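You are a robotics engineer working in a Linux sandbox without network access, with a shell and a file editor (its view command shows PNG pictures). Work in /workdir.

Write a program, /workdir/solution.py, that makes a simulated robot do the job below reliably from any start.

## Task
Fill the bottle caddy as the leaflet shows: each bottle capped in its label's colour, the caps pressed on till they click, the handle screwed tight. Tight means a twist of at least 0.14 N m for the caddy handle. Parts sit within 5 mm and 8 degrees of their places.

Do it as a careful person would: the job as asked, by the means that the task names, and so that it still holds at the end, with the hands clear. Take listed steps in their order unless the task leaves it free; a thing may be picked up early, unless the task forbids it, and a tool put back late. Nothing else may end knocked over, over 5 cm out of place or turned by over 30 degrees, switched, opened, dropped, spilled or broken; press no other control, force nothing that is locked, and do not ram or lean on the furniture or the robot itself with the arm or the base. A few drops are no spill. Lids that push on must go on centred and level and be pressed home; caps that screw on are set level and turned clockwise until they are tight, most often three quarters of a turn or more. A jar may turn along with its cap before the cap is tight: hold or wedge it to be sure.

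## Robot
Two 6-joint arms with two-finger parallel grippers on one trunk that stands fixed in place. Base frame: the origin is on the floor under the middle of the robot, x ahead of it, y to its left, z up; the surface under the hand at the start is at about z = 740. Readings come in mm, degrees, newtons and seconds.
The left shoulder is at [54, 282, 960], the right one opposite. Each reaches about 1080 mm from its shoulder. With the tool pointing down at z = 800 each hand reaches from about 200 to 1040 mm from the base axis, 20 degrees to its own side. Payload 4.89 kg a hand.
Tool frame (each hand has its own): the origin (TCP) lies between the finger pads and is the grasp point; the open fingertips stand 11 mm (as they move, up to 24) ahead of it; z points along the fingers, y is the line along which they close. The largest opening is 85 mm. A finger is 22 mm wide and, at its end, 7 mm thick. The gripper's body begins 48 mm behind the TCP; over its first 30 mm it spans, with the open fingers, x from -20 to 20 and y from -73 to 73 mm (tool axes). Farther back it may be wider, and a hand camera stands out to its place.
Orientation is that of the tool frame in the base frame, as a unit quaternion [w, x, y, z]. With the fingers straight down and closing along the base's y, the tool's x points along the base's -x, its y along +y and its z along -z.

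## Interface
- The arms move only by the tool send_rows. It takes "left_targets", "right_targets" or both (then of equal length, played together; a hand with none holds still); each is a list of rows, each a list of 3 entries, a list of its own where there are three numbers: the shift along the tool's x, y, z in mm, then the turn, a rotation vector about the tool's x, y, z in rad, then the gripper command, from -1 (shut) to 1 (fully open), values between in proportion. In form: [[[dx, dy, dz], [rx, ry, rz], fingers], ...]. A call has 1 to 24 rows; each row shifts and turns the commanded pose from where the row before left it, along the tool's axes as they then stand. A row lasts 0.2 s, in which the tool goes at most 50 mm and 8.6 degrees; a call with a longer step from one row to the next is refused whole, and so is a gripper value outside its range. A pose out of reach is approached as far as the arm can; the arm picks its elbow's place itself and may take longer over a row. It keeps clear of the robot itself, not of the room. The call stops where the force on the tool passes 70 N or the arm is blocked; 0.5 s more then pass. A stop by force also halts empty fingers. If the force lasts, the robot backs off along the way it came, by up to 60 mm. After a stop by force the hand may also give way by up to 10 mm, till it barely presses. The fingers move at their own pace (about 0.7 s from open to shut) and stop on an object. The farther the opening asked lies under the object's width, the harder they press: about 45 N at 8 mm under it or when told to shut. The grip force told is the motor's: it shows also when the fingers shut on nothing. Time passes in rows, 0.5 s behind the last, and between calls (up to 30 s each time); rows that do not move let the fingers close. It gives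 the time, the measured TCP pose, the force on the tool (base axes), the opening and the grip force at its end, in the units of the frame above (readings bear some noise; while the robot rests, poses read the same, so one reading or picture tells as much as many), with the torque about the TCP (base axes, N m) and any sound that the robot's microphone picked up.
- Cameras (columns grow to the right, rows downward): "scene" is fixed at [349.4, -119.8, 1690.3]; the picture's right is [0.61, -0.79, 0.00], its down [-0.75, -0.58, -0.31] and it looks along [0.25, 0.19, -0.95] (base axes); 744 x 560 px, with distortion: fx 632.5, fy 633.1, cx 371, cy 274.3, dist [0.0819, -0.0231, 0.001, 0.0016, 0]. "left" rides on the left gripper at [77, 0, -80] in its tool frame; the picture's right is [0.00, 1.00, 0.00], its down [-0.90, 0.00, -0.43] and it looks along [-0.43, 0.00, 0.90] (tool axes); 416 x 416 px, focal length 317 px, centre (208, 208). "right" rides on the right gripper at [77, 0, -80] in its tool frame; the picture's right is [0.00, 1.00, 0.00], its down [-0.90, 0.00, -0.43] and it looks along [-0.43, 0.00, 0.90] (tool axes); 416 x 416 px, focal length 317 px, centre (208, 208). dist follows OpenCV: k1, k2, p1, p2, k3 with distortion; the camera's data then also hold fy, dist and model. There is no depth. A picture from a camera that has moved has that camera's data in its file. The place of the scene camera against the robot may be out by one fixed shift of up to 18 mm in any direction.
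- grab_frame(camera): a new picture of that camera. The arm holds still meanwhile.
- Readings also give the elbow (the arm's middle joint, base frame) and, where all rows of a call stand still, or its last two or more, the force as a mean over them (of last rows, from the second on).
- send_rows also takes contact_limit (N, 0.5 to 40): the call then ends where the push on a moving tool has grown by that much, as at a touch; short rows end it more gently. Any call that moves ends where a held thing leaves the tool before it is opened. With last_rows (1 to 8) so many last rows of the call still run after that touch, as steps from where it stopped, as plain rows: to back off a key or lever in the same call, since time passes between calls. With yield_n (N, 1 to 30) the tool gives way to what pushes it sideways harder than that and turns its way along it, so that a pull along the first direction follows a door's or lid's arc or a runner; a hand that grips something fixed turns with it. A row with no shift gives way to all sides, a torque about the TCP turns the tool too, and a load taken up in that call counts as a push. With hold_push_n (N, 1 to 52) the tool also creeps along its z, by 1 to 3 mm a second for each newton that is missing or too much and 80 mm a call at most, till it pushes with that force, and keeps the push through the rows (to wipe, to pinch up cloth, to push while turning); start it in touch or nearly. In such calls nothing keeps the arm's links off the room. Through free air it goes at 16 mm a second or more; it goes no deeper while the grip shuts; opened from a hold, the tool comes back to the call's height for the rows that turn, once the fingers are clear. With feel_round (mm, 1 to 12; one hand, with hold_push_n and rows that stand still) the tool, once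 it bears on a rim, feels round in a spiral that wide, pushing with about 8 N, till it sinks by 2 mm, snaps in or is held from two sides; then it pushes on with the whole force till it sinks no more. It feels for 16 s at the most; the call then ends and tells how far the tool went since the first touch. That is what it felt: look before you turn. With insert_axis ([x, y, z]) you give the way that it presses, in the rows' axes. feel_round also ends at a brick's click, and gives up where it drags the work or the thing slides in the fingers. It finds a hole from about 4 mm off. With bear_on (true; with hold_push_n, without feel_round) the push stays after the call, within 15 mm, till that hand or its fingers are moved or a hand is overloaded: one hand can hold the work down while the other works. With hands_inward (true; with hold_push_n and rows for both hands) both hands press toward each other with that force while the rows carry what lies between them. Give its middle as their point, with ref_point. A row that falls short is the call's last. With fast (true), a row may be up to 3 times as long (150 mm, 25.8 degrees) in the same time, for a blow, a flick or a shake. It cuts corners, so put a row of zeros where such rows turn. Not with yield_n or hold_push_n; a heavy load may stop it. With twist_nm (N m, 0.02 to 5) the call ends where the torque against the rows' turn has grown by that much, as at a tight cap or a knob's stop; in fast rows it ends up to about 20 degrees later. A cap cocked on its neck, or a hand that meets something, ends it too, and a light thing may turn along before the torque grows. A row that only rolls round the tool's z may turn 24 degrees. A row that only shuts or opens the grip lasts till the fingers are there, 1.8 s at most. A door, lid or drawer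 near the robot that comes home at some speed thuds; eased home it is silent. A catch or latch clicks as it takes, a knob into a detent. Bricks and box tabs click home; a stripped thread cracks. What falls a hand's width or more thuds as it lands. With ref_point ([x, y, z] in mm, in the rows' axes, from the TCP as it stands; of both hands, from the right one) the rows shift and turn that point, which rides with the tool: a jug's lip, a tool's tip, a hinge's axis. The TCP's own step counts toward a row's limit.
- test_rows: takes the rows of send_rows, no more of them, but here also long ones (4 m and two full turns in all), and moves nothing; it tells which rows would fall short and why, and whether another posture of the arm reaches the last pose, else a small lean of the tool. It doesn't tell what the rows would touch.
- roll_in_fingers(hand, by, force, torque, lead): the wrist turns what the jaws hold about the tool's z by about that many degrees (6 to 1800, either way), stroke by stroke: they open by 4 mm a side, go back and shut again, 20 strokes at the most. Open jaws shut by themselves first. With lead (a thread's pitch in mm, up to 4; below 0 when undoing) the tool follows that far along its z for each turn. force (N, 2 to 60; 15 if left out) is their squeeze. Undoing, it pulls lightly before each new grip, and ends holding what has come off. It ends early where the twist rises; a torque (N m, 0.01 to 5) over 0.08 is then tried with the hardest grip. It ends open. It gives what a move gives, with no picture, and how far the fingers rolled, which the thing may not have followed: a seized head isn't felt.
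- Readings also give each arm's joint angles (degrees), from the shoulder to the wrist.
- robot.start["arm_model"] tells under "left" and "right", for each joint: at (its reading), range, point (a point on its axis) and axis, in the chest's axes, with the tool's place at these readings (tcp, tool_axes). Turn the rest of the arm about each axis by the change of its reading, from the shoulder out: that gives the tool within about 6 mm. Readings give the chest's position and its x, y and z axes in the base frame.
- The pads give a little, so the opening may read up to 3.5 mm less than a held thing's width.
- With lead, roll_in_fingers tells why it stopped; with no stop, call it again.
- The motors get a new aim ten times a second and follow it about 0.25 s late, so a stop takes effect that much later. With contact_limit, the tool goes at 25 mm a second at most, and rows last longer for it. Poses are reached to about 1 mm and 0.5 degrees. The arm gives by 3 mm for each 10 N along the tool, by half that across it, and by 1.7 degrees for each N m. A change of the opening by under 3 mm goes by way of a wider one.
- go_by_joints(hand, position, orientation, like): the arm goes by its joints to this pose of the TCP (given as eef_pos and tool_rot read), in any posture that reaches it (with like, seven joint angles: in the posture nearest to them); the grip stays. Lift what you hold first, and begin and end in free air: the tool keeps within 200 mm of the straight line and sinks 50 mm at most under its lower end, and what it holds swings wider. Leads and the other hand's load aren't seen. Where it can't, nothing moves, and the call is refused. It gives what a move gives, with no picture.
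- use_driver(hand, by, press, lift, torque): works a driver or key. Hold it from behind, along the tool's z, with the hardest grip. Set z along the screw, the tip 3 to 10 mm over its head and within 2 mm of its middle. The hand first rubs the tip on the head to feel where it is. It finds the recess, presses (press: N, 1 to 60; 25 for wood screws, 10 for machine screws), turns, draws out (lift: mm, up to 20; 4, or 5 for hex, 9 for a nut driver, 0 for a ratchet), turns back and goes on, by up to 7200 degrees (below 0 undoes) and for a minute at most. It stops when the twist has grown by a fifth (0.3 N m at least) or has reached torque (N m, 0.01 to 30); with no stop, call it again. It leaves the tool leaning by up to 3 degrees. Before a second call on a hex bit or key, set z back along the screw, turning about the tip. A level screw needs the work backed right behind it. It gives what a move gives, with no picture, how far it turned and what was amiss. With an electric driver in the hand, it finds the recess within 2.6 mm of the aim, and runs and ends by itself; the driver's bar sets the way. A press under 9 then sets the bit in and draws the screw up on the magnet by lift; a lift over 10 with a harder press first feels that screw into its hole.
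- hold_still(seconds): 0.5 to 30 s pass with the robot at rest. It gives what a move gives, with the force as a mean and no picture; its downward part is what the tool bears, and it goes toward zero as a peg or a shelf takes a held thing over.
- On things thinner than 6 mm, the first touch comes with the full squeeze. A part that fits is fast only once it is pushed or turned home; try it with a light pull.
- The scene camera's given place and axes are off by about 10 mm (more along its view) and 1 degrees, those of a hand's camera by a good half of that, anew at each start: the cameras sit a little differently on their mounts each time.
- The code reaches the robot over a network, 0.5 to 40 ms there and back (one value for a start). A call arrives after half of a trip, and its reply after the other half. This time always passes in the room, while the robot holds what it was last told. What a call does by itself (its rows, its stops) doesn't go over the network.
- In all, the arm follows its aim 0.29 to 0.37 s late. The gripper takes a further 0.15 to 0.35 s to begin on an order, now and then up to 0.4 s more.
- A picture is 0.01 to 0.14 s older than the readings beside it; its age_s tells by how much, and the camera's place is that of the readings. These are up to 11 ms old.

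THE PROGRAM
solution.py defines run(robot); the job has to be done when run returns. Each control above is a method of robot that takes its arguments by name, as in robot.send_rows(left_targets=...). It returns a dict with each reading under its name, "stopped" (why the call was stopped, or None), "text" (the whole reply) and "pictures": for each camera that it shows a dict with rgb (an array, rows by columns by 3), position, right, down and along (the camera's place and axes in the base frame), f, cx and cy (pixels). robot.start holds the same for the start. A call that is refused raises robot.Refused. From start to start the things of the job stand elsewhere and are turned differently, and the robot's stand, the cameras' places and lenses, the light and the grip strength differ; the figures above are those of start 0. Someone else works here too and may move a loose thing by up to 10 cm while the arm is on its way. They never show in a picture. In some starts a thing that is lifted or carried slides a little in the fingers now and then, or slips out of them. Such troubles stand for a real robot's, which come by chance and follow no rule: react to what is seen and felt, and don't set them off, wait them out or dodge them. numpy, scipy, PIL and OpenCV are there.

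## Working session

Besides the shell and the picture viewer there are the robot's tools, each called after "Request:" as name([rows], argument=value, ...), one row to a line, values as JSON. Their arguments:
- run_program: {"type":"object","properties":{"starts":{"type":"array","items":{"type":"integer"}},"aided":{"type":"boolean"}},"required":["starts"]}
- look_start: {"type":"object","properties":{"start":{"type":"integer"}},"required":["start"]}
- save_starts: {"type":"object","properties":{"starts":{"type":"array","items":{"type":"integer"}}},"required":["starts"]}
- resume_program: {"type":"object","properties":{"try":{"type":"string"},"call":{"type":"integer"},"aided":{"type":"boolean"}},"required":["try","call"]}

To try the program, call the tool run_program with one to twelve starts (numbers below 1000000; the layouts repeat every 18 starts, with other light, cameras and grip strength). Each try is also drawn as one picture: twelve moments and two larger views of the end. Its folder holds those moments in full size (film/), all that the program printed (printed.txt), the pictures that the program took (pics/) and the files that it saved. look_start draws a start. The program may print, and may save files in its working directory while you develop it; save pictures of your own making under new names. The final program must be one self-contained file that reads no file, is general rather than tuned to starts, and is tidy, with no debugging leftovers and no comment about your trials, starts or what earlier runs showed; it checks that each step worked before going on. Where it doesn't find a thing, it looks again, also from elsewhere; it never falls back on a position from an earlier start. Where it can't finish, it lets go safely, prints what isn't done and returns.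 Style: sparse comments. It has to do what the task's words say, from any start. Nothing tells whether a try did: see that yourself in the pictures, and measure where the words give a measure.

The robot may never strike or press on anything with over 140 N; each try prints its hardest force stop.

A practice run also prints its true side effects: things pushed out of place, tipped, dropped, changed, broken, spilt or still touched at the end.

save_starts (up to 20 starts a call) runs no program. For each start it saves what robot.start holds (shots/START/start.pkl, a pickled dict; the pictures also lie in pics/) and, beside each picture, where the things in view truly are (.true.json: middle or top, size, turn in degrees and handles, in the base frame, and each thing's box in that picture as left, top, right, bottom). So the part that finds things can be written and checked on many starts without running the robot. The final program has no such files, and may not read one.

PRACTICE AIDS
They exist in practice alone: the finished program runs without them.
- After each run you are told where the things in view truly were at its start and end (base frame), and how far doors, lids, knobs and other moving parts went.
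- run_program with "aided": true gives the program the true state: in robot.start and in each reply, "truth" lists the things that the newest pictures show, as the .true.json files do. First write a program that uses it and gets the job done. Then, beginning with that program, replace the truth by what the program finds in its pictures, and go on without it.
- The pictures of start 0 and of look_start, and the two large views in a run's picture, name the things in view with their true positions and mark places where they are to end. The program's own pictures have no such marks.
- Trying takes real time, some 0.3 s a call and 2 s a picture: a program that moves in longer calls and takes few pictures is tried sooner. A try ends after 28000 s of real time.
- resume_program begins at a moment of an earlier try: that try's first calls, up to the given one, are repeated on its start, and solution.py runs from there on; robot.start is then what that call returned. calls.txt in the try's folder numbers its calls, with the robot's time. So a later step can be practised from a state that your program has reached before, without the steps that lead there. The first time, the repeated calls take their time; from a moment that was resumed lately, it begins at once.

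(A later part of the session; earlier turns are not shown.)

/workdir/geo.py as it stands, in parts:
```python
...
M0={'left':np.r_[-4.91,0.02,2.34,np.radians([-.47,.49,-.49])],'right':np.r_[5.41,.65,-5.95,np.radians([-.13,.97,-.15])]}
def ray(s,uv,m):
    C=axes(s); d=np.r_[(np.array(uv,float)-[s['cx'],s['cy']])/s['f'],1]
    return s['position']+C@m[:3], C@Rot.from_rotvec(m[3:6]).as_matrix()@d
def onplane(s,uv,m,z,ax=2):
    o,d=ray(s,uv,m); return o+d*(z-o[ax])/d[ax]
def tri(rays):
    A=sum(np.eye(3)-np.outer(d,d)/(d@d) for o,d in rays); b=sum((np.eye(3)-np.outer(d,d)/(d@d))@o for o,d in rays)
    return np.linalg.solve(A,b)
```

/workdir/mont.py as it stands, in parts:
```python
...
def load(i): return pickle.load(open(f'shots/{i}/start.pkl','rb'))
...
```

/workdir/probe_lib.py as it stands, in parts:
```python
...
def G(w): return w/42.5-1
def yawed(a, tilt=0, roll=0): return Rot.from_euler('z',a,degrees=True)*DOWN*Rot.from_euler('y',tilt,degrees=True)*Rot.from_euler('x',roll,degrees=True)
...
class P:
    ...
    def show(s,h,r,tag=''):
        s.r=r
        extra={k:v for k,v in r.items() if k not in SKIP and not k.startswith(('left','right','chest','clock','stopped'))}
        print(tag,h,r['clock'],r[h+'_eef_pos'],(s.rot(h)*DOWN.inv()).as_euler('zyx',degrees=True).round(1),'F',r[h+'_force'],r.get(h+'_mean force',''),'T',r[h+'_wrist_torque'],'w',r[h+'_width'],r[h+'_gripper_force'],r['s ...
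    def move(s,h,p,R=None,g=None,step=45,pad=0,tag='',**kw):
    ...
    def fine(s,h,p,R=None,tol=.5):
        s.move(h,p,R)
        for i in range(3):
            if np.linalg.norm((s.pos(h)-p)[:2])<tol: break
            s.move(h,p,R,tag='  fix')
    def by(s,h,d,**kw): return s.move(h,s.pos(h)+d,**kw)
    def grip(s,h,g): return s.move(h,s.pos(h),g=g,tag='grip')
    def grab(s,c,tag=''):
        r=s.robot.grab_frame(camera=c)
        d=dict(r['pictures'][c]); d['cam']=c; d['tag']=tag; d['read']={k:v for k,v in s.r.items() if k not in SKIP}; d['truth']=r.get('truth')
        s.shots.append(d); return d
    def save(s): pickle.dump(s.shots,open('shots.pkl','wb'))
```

View /workdir/v/a.png

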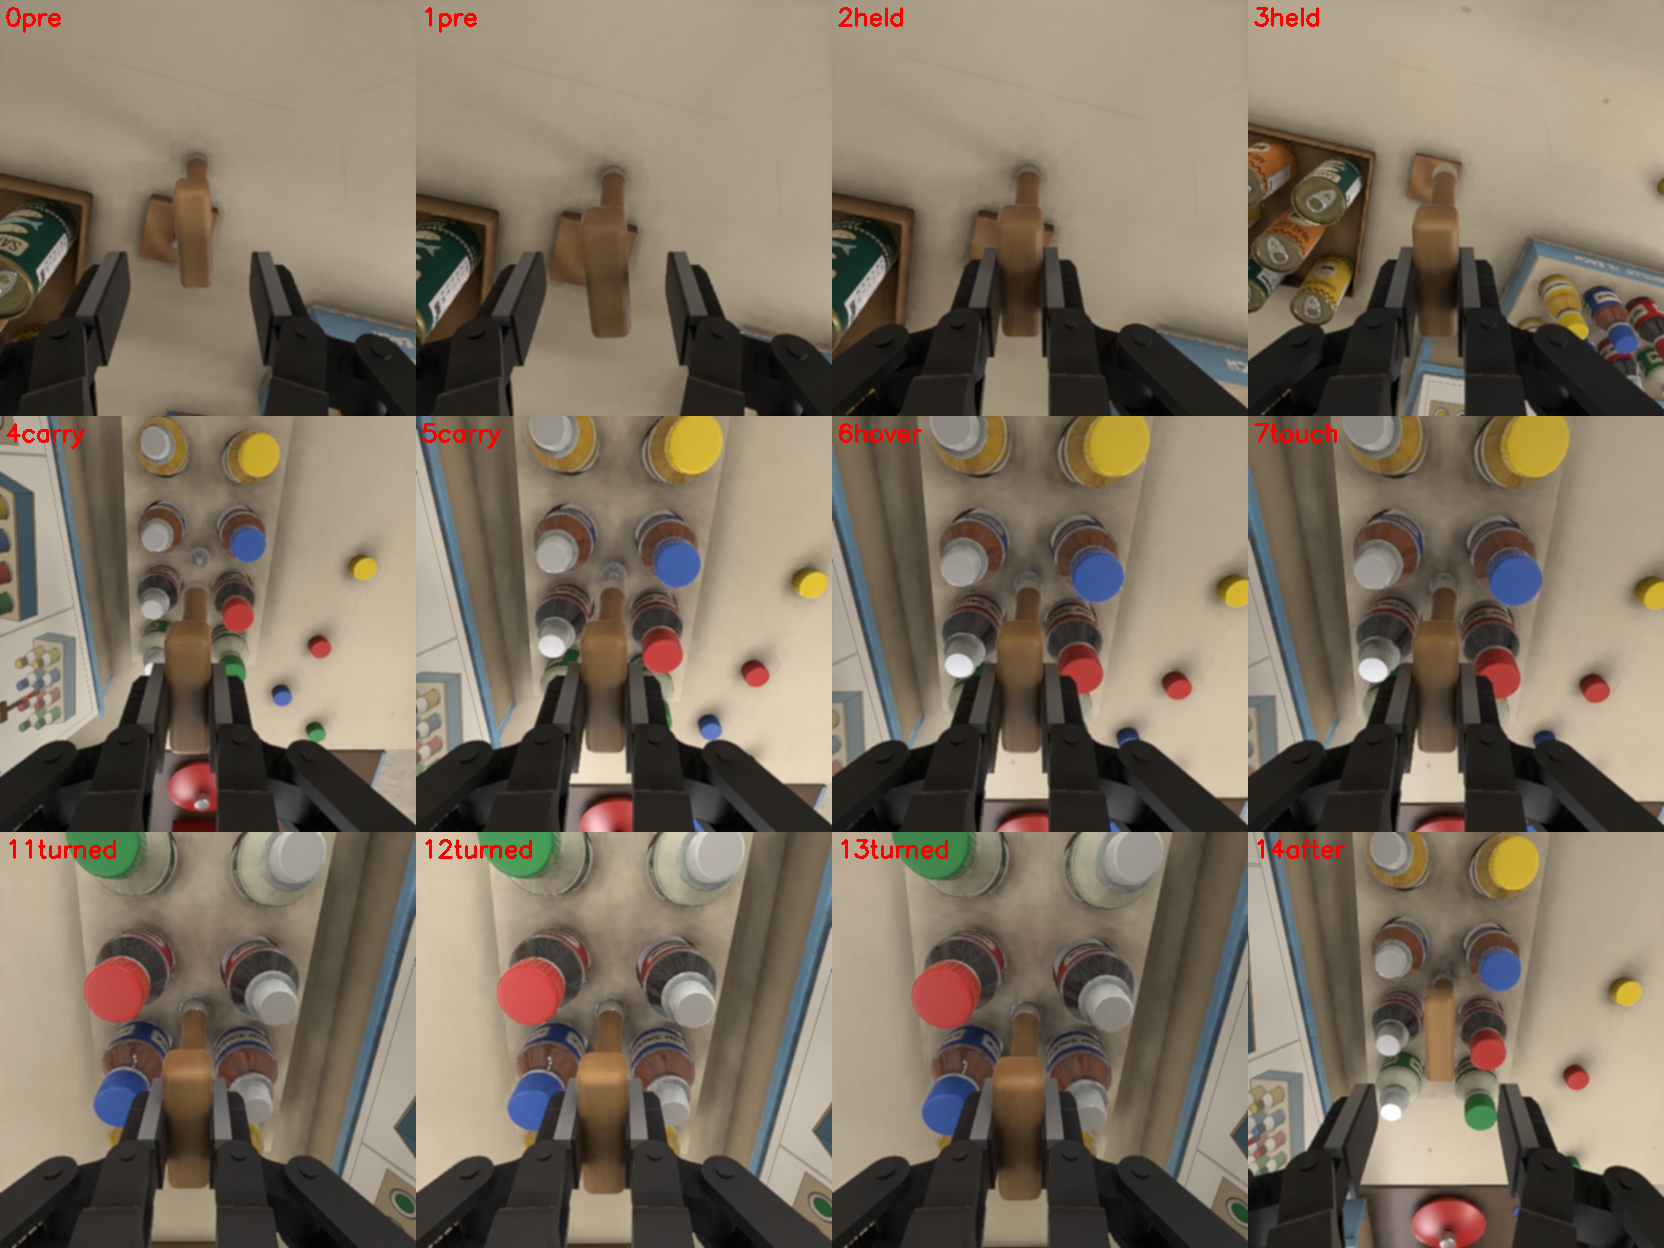

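```bash
cd /workdir; tail -1 runs/008_start0/calls.txt; cat probe_lib.py > solution.py; cat >> solution.py <<'E'
def run(robot):
    p=P(robot); h='right'
    c=np.array([679.7,-5.8])
    p.fine(h,[*c,928],yawed(90)); p.grip(h,-1)
    for s in range(10):
        for k in range(6):
            r=robot.send_rows(right_targets=[[[0,0,0],[0,0,np.radians(7.5)],-1]]*4,hold_push_n=4,twist_nm=.2); p.show(h,r,'turn')
            if r['stopped']: break
        if r['stopped']: break
        p.grip(h,1)
        r=robot.send_rows(right_targets=[[[0,0,0],[0,0,np.radians(-22.5)],1]]*8); p.show(h,r,'back')
        p.move(h,[*c,928],yawed(90))
        p.grip(h,-1)
    p.show(h,robot.hold_still(seconds=1),'still')
    for k in range(12):
        r=robot.send_rows(right_targets=[[[0,0,0],[0,0,np.radians(1.5)],-1]]+[[[0,0,0],[0,0,0],-1]]*2); p.show(h,r,'step')
        if abs(r['right_wrist_torque'][2])>.3: break
    p.grip(h,G(50)); p.by(h,[0,0,80]); p.grab(h,'after')
    p.move(h,[600,-6,960],yawed(0,-25)); p.grab(h,'after')
    p.move(h,[500,-300,1100],yawed(0)); p.grab('scene')
    p.save()
E
```

```text
368 398.5 s grab_frame
```

Request:
resume_program(try="008_start0", call=368, aided=true)

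```text
start 0: the program ran to its end; ended at 443 s after 33 calls; force stops 0; side effects: none; picture: runs/009_start0/film.png
truly, at the start (base frame, mm): bottle caddy middle [680.0, -6.0, 775.0], turned -93.0 degrees; small vinegar bottle middle [634.0, 174.0, 801.0], turned 166.0 degrees; small vinegar bottle middle [700.0, -313.0, 801.0], turned 92.0 degrees; small soy sauce bottle middle [605.0, -210.0, 801.0], turned 110.0 degrees; small soy sauce bottle middle [589.0, 278.0, 801.0], turned -104.0 degrees; small fish sauce bottle middle [669.0, 259.0, 801.0], turned 99.0 degrees; small fish sauce bottle middle [391.0, -52.0, 801.0], turned 166.0 degrees; small cooking oil bottle middle [408.0, 55.0, 801.0], turned 58.0 degrees; small cooking oil bottle middle [702.0, -204.0, 801.0], turned -124.0 degrees; bottle cap middle [496.0, 283.0, 749.0], turned -119.0 degrees; bottle cap middle [529.0, -105.0, 749.0], turned 157.0 degrees; bottle cap middle [516.0, 128.0, 749.0], turned 172.0 degrees; bottle cap middle [537.0, 11.0, 749.0], turned 9.0 degrees; bottle cap middle [495.0, -163.0, 749.0], turned -73.0 degrees; bottle cap middle [558.0, 211.0, 749.0], turned 161.0 degrees; bottle cap middle [508.0, -55.0, 749.0], turned -95.0 degrees
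truly, at the end (base frame, mm): bottle caddy middle [680.0, -6.0, 775.0], turned -93.0 degrees; small vinegar bottle middle [723.0, 87.0, 809.0], turned 166.0 degrees; small vinegar bottle middle [647.0, 91.0, 809.0], turned 92.0 degrees; small soy sauce bottle middle [644.0, 30.0, 809.0], turned 110.0 degrees; small soy sauce bottle middle [721.0, 23.0, 809.0], turned -104.0 degrees; small fish sauce bottle middle [715.0, -38.0, 809.0], turned 99.0 degrees; small fish sauce bottle middle [640.0, -34.0, 809.0], turned 166.0 degrees; small cooking oil bottle middle [712.0, -105.0, 809.0], turned 49.0 degrees; small cooking oil bottle middle [636.0, -98.0, 809.0], turned -123.0 degrees; bottle cap middle [496.0, 283.0, 749.0], turned -119.0 degrees; bottle cap middle [647.0, 91.0, 863.0], turned 156.0 degrees; bottle cap middle [516.0, 128.0, 749.0], turned 172.0 degrees; bottle cap middle [644.0, 30.0, 863.0], turned 9.0 degrees; bottle cap middle [640.0, -34.0, 863.0], turned -73.0 degrees; bottle cap middle [558.0, 211.0, 749.0], turned 161.0 degrees; bottle cap middle [636.0, -98.0, 863.0], turned -96.0 degrees
6.9 45.5  
turn right 411.9 [679.8, -5.9, 927.7] [-89.8  -0.1  -0.1] F [4.0, 0.2, 4.1]  T [-0.25, -0.02, 0.08] w 16.9 45.2  
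grip right 414.2 [679.8, -5.9, 927.6] [-89.8  -0.1  -0.2] F [-0.1, -0.1, 0.0] [0.17, 0.3, -0.04] T [0.03, -0.03, 0.0] w 84.7 0.1  
back right 416.4 [678.4, -6.0, 925.4] [90.2  0.1 -0.1] F [-1.0, -0.3, 0.0]  T [-0.02, 0.0, -0.03] w 84.7 0.0  
 right 417.1 [679.8, -6.2, 927.4] [89.9  0.1 -0.1] F [-0.1, -0.2, 0.0]  T [-0.01, -0.02, 0.05] w 84.7 0.1  
grip right 419.2 [679.7, -6.0, 928.3] [89.9  0.  -0. ] F [0.5, -0.1, 0.5] [0.18, 0.07, 0.1] T [0.04, -0.03, -0.01] w 16.9 45.1  
turn right 420.6 [679.6, -5.9, 928.2] [60.  0. -0.] F [-0.4, -0.4, 3.7]  T [-0.01, 0.04, 0.06] w 16.9 44.9  
turn right 421.9 [679.4, -5.8, 928.1] [30.  0. -0.] F [-0.7, -0.5, 5.4]  T [-0.02, 0.06, 0.03] w 16.9 44.8  
turn right 423.4 [679.4, -5.6, 928.0] [ 0.  0. -0.] F [-0.1, 0.0, 3.0]  T [-0.01, -0.01, 0.05] w 16.9 44.5  
turn right 424.7 [679.3, -5.3, 927.7] [-29.9   0.   -0. ] F [0.5, 0.8, 4.1]  T [-0.05, 0.04, 0.06] w 16.9 45.2  
turn right 426.1 [679.4, -5.2, 927.6] [-59.9   0.   -0. ] F [-0.1, 0.2, 5.0]  T [-0.01, 0.08, 0.03] w 16.9 45.0  
turn right 427.6 [679.6, -5.2, 927.5] [-85.8  -0.2   0. ] F [0.8, 0.5, 0.5]  T [-0.01, 0.04, -0.26] w 16.9 44.9 stopped in row 4 (right hand): the torque grew by the amount asked; the commanded pose is now the measured one 
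still right 429.2 [679.6, -5.2, 927.5] [-85.7  -0.2   0. ] F [0.5, 0.9, 0.2] [0.52, 0.6, 0.24] T [-0.01, 0.02, -0.21] w 16.9 44.5  
step right 430.4 [679.6, -5.1, 927.5] [-86.3   0.   -0. ] F [0.1, 0.4, -0.1] [0.27, 0.16, -0.04] T [-0.03, 0.01, 0.26] w 16.9 44.7  
step right 431.6 [679.6, -5.1, 927.5] [-87.6   0.   -0. ] F [0.2, 0.0, 0.4] [0.23, -0.12, -0.1] T [0.0, 0.02, 0.24] w 16.9 44.6  
step right 432.8 [679.6, -5.1, 927.5] [-89.   0.  -0.] F [0.2, -0.6, 0.0] [0.21, -0.04, -0.36] T [-0.01, 0.0, 0.26] w 16.9 44.9  
step right 434.8 [679.7, -5.1, 927.5] [-90.3   0.   -0. ] F [0.6, -0.6, 1.2] [0.12, 0.0, 0.08] T [-0.03, 0.01, 0.49] w 17.5 44.9  
grip right 437.0 [679.7, -5.3, 928.6] [-91.3   0.   -0. ] F [0.1, 0.6, -0.3] [-0.11, -0.09, -0.54] T [0.01, 0.03, 0.02] w 49.3 0.1  
 right 438.0 [680.3, -5.8, 1005.6] [-91.3  -0.2  -0. ] F [0.3, -0.7, -0.5]  T [-0.01, 0.0, -0.02] w 49.3 0.1  
 right 441.0 [598.9, -5.9, 961.7] [  0.1 -25.1   0. ] F [0.2, 0.3, -0.1]  T [-0.01, 0.02, -0.03] w 49.3 0.0  
 right 443.2 [501.3, -298.4, 1099.9] [ 0.3 -0.3  0.2] F [0.8, -0.3, 0.2]  T [-0.02, 0.0, 0.02] w 49.3 0.0
```

```bash
cd /workdir; head -12 runs/009_start0/printed.txt | cut -c1-150
```

```text
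 right 399.7 [681.1, -5.4, 928.9] [90.2 -0.2  0. ] F [-0.5, -0.4, 0.7]  T [0.01, 0.0, 0.0] w 50.3 0.1  
  fix right 400.5 [680.3, -6.1, 927.3] [89.6  0.2 -0.3] F [-0.3, -0.6, 0.5]  T [-0.01, -0.02, -0.01] w 50.3 0.0  
  fix right 401.3 [679.5, -6.5, 927.2] [90.2 -0.2  0. ] F [-0.1, 0.1, -0.5]  T [-0.03, -0.01, -0.03] w 50.3 0.1  
  fix right 402.1 [678.6, -5.8, 928.3] [90.2 -0.2  0. ] F [-0.5, -0.6, 0.4]  T [-0.01, 0.01, 0.0] w 50.3 0.1  
grip right 403.5 [679.8, -5.7, 928.4] [90.2 -0.2  0.3] F [3.1, 0.8, 0.4] [1.98, 1.05, -0.11] T [-0.03, -0.05, 0.02] w 16.9 45.0  
turn right 404.9 [679.9, -5.6, 928.2] [60.1 -0.2  0.3] F [1.5, 1.3, 4.3]  T [0.14, -0.11, 0.0] w 16.9 44.7  
turn right 406.3 [679.9, -5.7, 928.1] [30.  -0.3  0.1] F [3.7, -0.4, 5.7]  T [-0.23, -0.09, 0.02] w 16.9 44.7  
turn right 407.8 [679.9, -5.8, 928.0] [ 0.2 -0.3  0. ] F [3.4, -1.7, 6.3]  T [-0.29, -0.07, 0.04] w 16.9 44.9  
turn right 409.2 [679.8, -5.8, 927.9] [-29.9  -0.3  -0.1] F [3.8, 0.2, 3.7]  T [-0.22, -0.07, 0.0] w 16.9 45.4  
turn right 410.6 [679.9, -5.9, 927.8] [-60.   -0.2  -0.1] F [3.7, 1.1, 3.7]  T [-0.26, -0.06, 0.02] w 16.9 45.5  
turn right 411.9 [679.8, -5.9, 927.7] [-89.8  -0.1  -0.1] F [4.0, 0.2, 4.1]  T [-0.25, -0.02, 0.08] w 16.9 45.2  
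grip right 414.2 [679.8, -5.9, 927.6] [-89.8  -0.1  -0.2] F [-0.1, -0.1, 0.0] [0.17, 0.3, -0.04] T [0.03, -0.03, 0.0] w 84.7 0.1  
```

View /workdir/runs/009_start0/film.png

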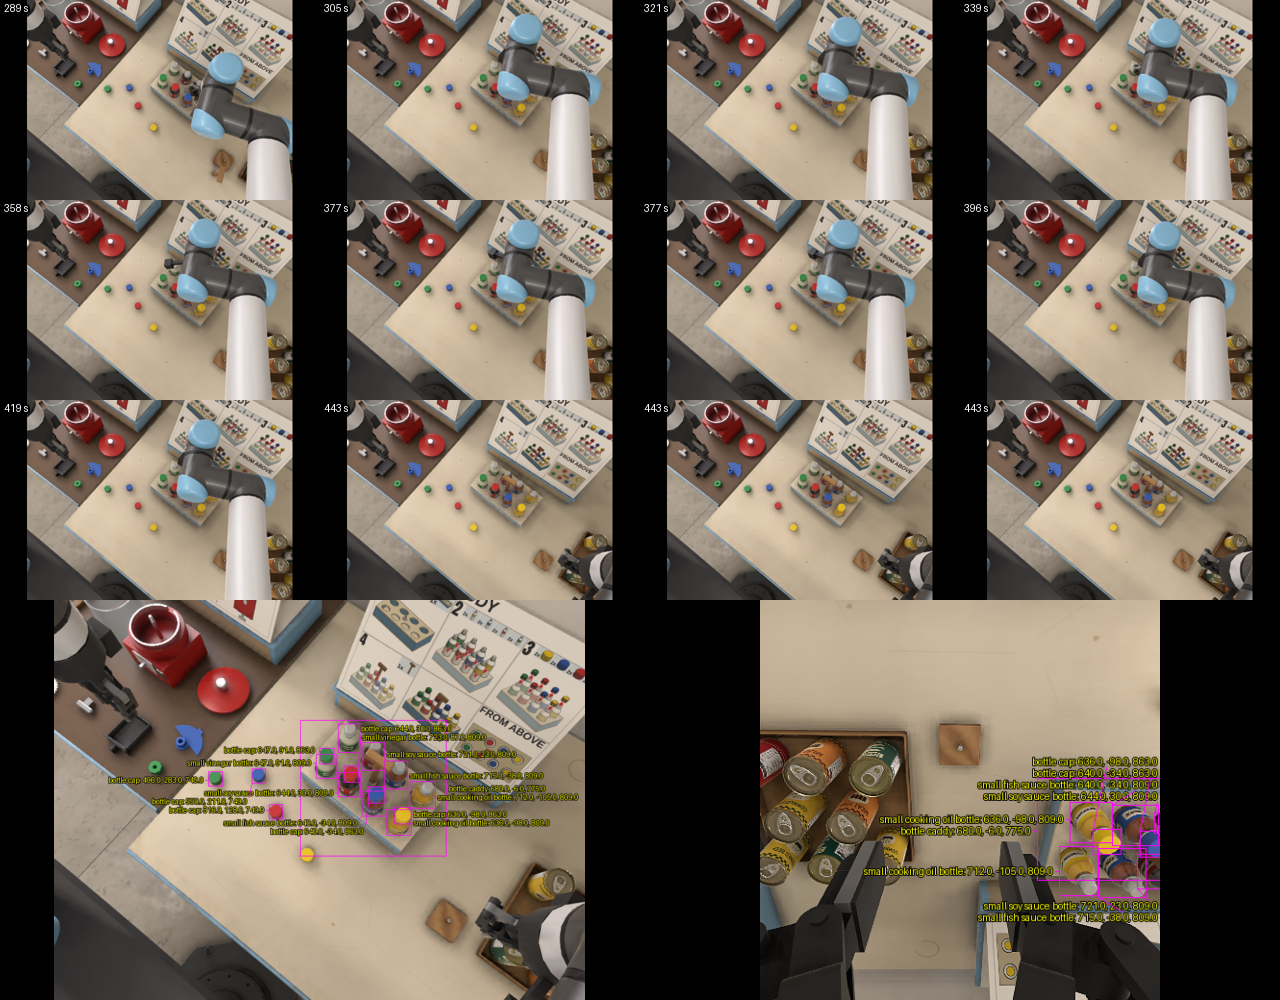

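```bash
cd /workdir; cat probe_lib.py > solution.py; cat >> solution.py <<'E'
def run(robot):
    p=P(robot); h='right'
    p.move('left',[400,380,1100],yawed(0))
    for pos,R in [([560,-150,1150],yawed(0,-30)),([560,150,1150],yawed(0,-30)),([560,0,1000],yawed(0,-45)),([660,-260,1150],yawed(0,0)),([660,-260,1000],yawed(0,0)),([600,-430,1100],yawed(0,0)),([700,-430,1100],yawed(45,-20)),([780,-400,1050],yawed(75,-35)),([560,-330,1000],yawed(-90,-20))]:
        p.move(h,pos,R); p.grab(h)
    p.move(h,[400,-380,1100],yawed(0)); h='left'
    for pos,R in [([660,300,1150],yawed(0,0)),([600,400,1150],yawed(0,-20)),([560,260,1050],yawed(70,-20))]:
        p.move(h,pos,R); p.grab(h)
    p.save()
E
```

```text
(no output)
```

Request:
run_program(starts=[0])

```text
start 0: the program ran to its end; ended at 29 s after 26 calls; force stops 0; side effects: none; picture: runs/010_start0/film.png
truly, at the start (base frame, mm): bottle caddy middle [680.0, -6.0, 775.0], turned -93.0 degrees; small vinegar bottle middle [634.0, 174.0, 801.0], turned 166.0 degrees; small vinegar bottle middle [700.0, -313.0, 801.0], turned 92.0 degrees; small soy sauce bottle middle [605.0, -210.0, 801.0], turned 110.0 degrees; small soy sauce bottle middle [589.0, 278.0, 801.0], turned -104.0 degrees; small fish sauce bottle middle [669.0, 259.0, 801.0], turned 99.0 degrees; small fish sauce bottle middle [391.0, -52.0, 801.0], turned 166.0 degrees; small cooking oil bottle middle [408.0, 55.0, 801.0], turned 58.0 degrees; small cooking oil bottle middle [702.0, -204.0, 801.0], turned -124.0 degrees; bottle cap middle [496.0, 283.0, 749.0], turned -119.0 degrees; bottle cap middle [529.0, -105.0, 749.0], turned 157.0 degrees; bottle cap middle [516.0, 128.0, 749.0], turned 172.0 degrees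; bottle cap middle [537.0, 11.0, 749.0], turned 9.0 degrees; bottle cap middle [495.0, -163.0, 749.0], turned -73.0 degrees; bottle cap middle [558.0, 211.0, 749.0], turned 161.0 degrees; bottle cap middle [508.0, -55.0, 749.0], turned -95.0 degrees
truly, at the end (base frame, mm): bottle caddy middle [680.0, -6.0, 775.0], turned -93.0 degrees; small vinegar bottle middle [634.0, 174.0, 801.0], turned 166.0 degrees; small vinegar bottle middle [700.0, -313.0, 801.0], turned 92.0 degrees; small soy sauce bottle middle [605.0, -210.0, 801.0], turned 110.0 degrees; small soy sauce bottle middle [589.0, 278.0, 801.0], turned -104.0 degrees; small fish sauce bottle middle [669.0, 259.0, 801.0], turned 99.0 degrees; small fish sauce bottle middle [391.0, -52.0, 801.0], turned 166.0 degrees; small cooking oil bottle middle [408.0, 55.0, 801.0], turned 58.0 degrees; small cooking oil bottle middle [702.0, -204.0, 801.0], turned -124.0 degrees; bottle cap middle [496.0, 283.0, 749.0], turned -119.0 degrees; bottle cap middle [529.0, -105.0, 749.0], turned 157.0 degrees; bottle cap middle [516.0, 128.0, 749.0], turned 172.0 degrees; bottle cap middle [537.0, 11.0, 749.0], turned 9.0 degrees; bottle cap middle [495.0, -163.0, 749.0], turned -73.0 degrees; bottle cap middle [558.0, 211.0, 749.0], turned 161.0 degrees; bottle cap middle [508.0, -55.0, 749.0], turned -95.0 degrees
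 left 1.5 [400.5, 379.7, 1099.2] [-0.  -0.2 -0.2] F [-0.6, 0.0, -0.9]  T [0.01, 0.02, -0.03] w 85.3 0.0  
 right 3.0 [559.6, -148.5, 1149.7] [ -0.2 -29.9   0.2] F [0.3, -0.1, -1.3]  T [0.0, 0.06, 0.03] w 85.3 0.0  
 right 5.2 [559.3, 149.2, 1148.4] [  0.1 -30.   -0.4] F [-0.5, 0.7, -0.4]  T [-0.04, -0.02, -0.01] w 85.3 0.1  
 right 6.8 [556.1, 0.6, 998.9] [  0.  -45.2   0.4] F [-0.2, -0.5, -1.1]  T [-0.01, -0.03, 0.0] w 85.3 0.0  
 right 9.2 [666.2, -260.5, 1153.2] [0.2 0.2 0.1] F [0.2, 0.0, -0.4]  T [0.0, 0.01, -0.02] w 85.3 0.1  
 right 10.6 [658.6, -262.0, 998.0] [-0.2 -0.2 -0.1] F [0.2, -0.6, 0.7]  T [0.02, -0.04, -0.01] w 85.3 0.0  
 right 12.2 [600.7, -428.6, 1100.2] [-0.2 -0.3 -0. ] F [-0.3, 0.0, 0.2]  T [0.01, -0.03, 0.01] w 85.3 0.0  
 right 14.3 [701.1, -428.9, 1099.3] [ 46.8 -13.4  14.4] F [0.6, 0.0, -0.1]  T [-0.04, 0.06, 0.0] w 85.3 0.0  
 right 15.9 [779.0, -400.2, 1048.3] [78.  -8.5 34. ] F [-0.1, 0.6, -0.4]  T [-0.03, 0.0, 0.04] w 85.3 0.1  
 right 20.8 [559.6, -328.9, 1002.1] [-90.1   0.1 -20.1] F [0.1, 1.0, -0.3]  T [0.03, -0.02, 0.0] w 85.3 0.0  
 right 23.8 [399.8, -380.4, 1100.8] [ 0.  -0.1  0.5] F [0.5, 0.1, 0.8]  T [0.01, 0.01, 0.02] w 85.3 0.1  
 left 25.8 [661.4, 298.8, 1150.5] [-0.   0.2  0.1] F [-0.3, 0.0, -0.1]  T [-0.02, 0.04, -0.02] w 85.3 0.0  
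 left 27.0 [600.6, 403.3, 1148.5] [ -0.3 -20.1  -0.4] F [0.7, -0.2, 0.2]  T [-0.03, -0.03, 0.0] w 85.3 0.1  
 left 29.4 [558.3, 259.0, 1051.4] [71.5 -6.8 19.2] F [-0.6, 0.1, -0.4]  T [0.0, 0.05, -0.01] w 85.3 0.1
```

```bash
cd /workdir; python3 - <<'E'
import pickle,cv2,numpy as np
sh=pickle.load(open('runs/010_start0/shots.pkl','rb'))
ims=[cv2.putText(s['rgb'].copy(),str(i)+s['tag'],(5,25),0,.8,(255,0,0),2) for i,s in enumerate(sh)]
cv2.imwrite('v/a.png',np.vstack([np.hstack(ims[i:i+4]) for i in (0,4,8)])[...,::-1])
E
```

```text
(no output)
```

View /workdir/v/a.png

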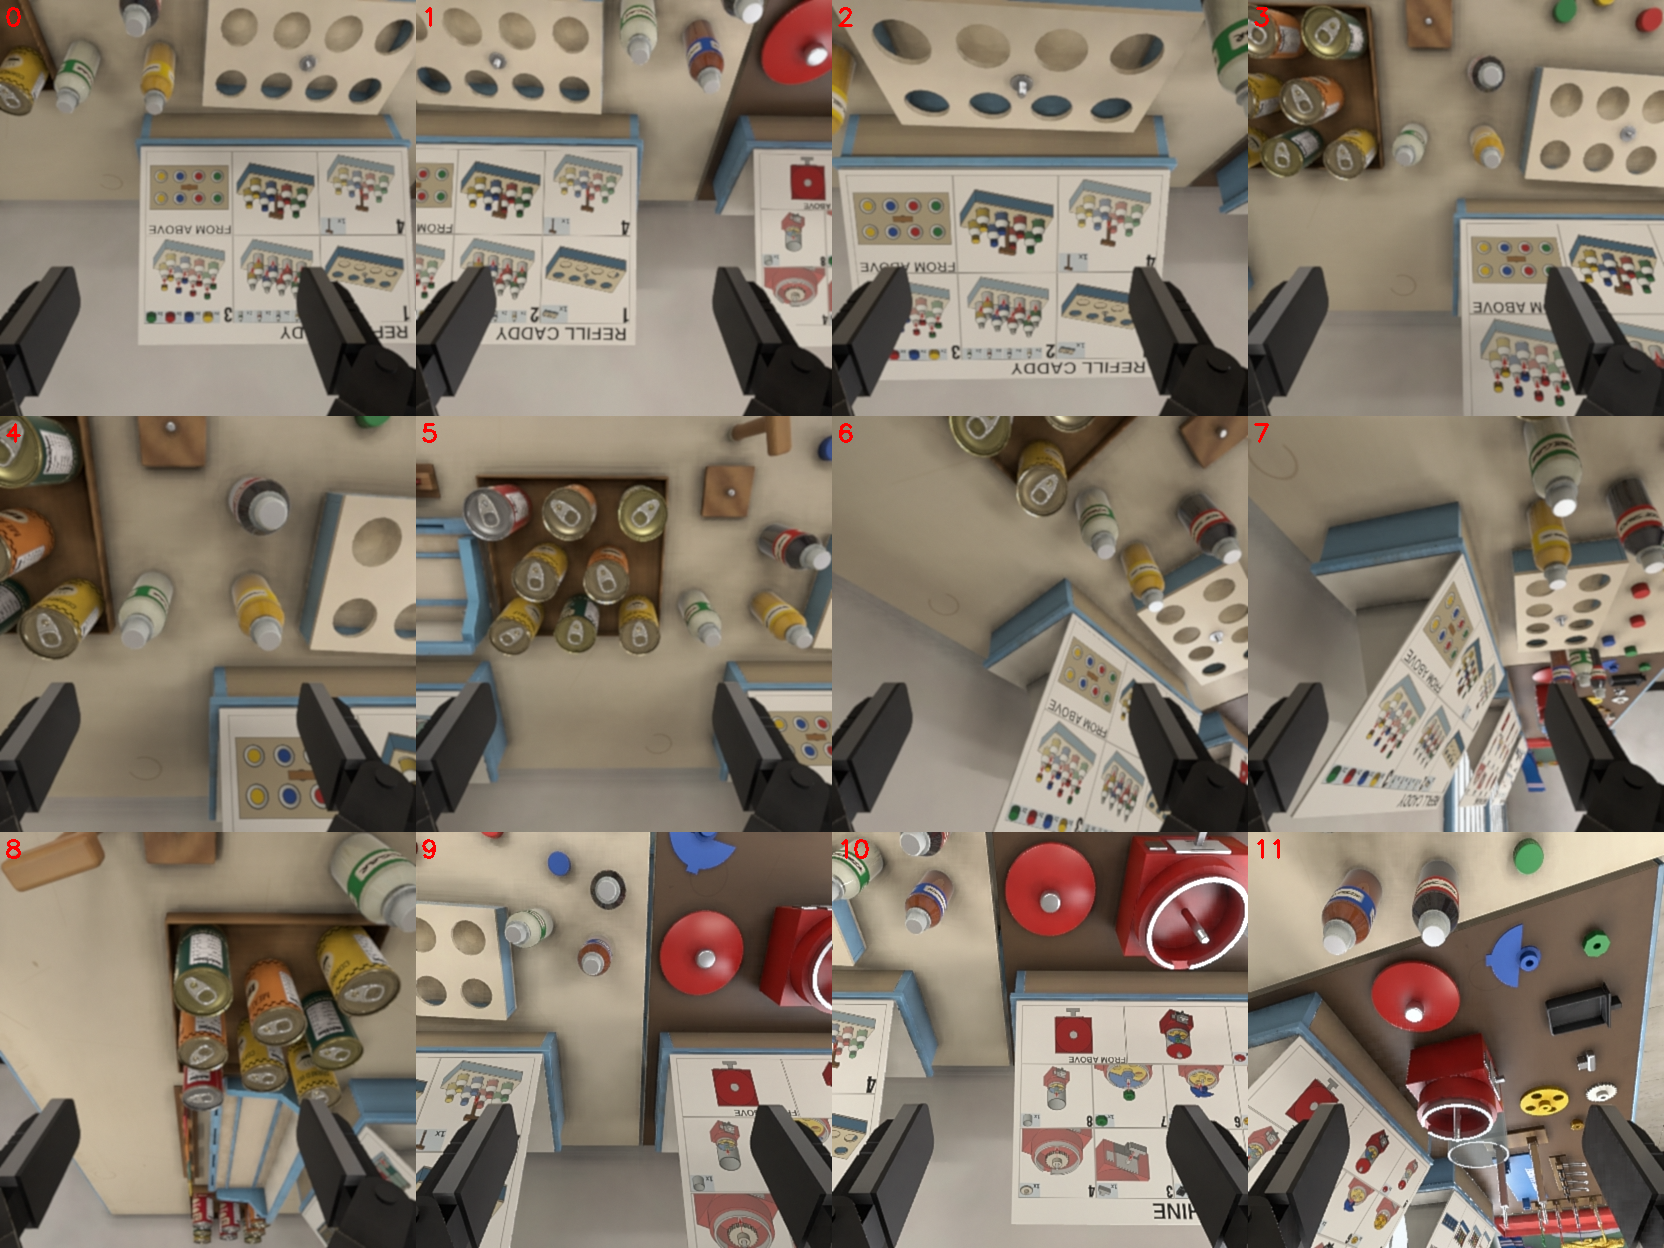

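```bash
cd /workdir; python3 - <<'E'
from geo import *
np.set_printoptions(precision=1,suppress=True)
sh=pickle.load(open('runs/010_start0/shots.pkl','rb'))
def T(name,*pts):
    rays=[]
    for x,y in pts:
        i=x//416+4*(y//416); s=sh[i]; rays.append(ray(s,(x%416,y%416),M0[s['cam']]))
    P=tri(rays) if len(rays)>1 else onplane(s,(x%416,y%416),M0[s['cam']],740)
    print(name,P,[round(float(np.linalg.norm(np.cross(P-o,d))/np.linalg.norm(d)),1) for o,d in rays])
T('board bottom right',(142,151),(839,170),(1461,218),(220,710),(1074,615))
T('board bottom left',(634,148),(1169,170),(544,1053))
T('board top right',(138,344),(1278,816))
T('board top left',(636,345),(1149,373))
T('plinth top front right',(138,143),(1454,212),(208,697),(1073,603),(1463,539))
T('plinth foot front right',(1067,578),(1458,502),(214,668),(1459,198))
T('plinth top back right',(985,666),(1311,575))
T('plinth top front left',(640,140),(1176,158),(558,1044),(908,989))
T('plinth top back left',(565,1149),(936,1075))
T('other board bottom right',(754,149),(671,1053),(1016,1001))
T('other plinth top front right',(660,1044),(1010,993))
T('other board top right',(1011,1225),(755,345))
T('tray near-left',(666,479),(1371,6),(168,912))
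T('tray far-left',(662,635),(1383,168),(108,632))
T('tray near-right',(477,477))
T('tin top near-left',(643,513),(1328,33),(204,988))
T('tin top far-left',(639,632),(1347,156),(50,632))
T('lid knob',(706,958),(1050,902),(1414,1013))
T('gumball rim',(1195,921),(1459,1121))
T('table edge left a',(651,833)); T('table edge left b',(643,1143))
T('stand peg',(731,492),(1428,21),(170,427))
T('stand corner',(753,519),(1453,46),(206,466))
T('stand corner2',(702,517),(1408,47),(138,466))
E
```

```text
board bottom right [ 802.7 -238.   827.7] [5.0, 2.1, 3.2, 1.6, 0.7]
board bottom left [804.5 179.  824.2] [3.0, 0.8, 2.6]
board top right [ 964.1 -241.8 1082.1] [0.9, 0.9]
board top left [ 972.7  181.1 1082.1] [1.4, 1.4]
plinth top front right [ 798.1 -248.1  814.7] [6.4, 2.1, 4.1, 3.2, 2.3]
plinth foot front right [ 805.8 -241.3  742.2] [1.6, 1.3, 2.4, 2.0]
plinth top back right [ 994.3 -245.5  822.6] [2.7, 2.7]
plinth top front left [803.4 192.6 803.7] [7.3, 4.1, 6.6, 3.8]
plinth top back left [993.3 198.3 819.5] [0.5, 0.5]
other board bottom right [799.9 363.4 828.8] [0.7, 1.1, 0.9]
other plinth top front right [794.2 351.7 815. ] [2.8, 2.8]
other board top right [ 962.6  363.7 1083.4] [1.0, 1.0]
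tray near-left [ 529.5 -362.9  741.9] [1.8, 2.4, 0.6]
tray far-left [ 741.1 -360.   771.7] [0.5, 2.2, 2.0]
tray near-right [ 530.5 -604.   740. ] [0.0]
tin top near-left [ 564.6 -397.3  821.2] [1.2, 0.6, 1.6]
tin top far-left [ 711.1 -396.5  821.8] [1.8, 2.6, 3.1]
lid knob [674.5 410.4 780.2] [0.2, 0.5, 0.4]
gumball rim [663.6 569.3 856.7] [1.0, 1.0]
table edge left a [522.6 329.4 740. ] [0.0]
table edge left b [1054.5  339.2  740. ] [0.0]
stand peg [ 545.3 -285.2  763.3] [0.6, 0.1, 0.7]
stand corner [ 575.2 -253.6  768.8] [0.7, 1.8, 1.1]
stand corner2 [ 575.7 -315.5  755.5] [0.4, 1.9, 1.8]
```

```bash
cd /workdir; cat probe_lib.py > solution.py; cat >> solution.py <<'E'
def run(robot):
    p=P(robot); p.show=lambda h,r,tag='': setattr(p,'r',r)
    c=[t for t in robot.start['truth'] if t['name']=='bottle caddy'][0]['centre']; c=np.array([c[0],c[1],0])
    for h,sg in(('left',1),('right',-1)): p.move(h,[420,sg*400,1130],yawed(0))
    for h,sg in(('right',-1),('left',1)):
        p.move(h,[450,sg*220,1130],yawed(0)); p.grab(h,'over')
        p.move(h,[560,sg*10,1130],yawed(0)); p.grab(h,'over')
        for dx,dy,z,yaw,tilt,roll in[(-70,-30,960,0,-22,0),(0,0,950,-60,0,0),(20,40,990,0,15,0),(0,0,950,60,0,0)]:
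            p.move(h,c+[dx,dy*sg,z],yawed(yaw*sg,tilt,roll)); p.grab(h,'cal')
        for dx,dy,z,yaw in[(50,120,1100,20),(90,270,1100,0),(-80,260,1080,0),(-240,230,1080,0),(-240,50,1080,0)]:
            p.move(h,c+[dx,dy*sg,z],yawed(yaw*sg)); p.grab(h,'survey')
        p.move(h,[400,sg*420,1130],yawed(0))
    p.save()
E
```

```text
(no output)
```

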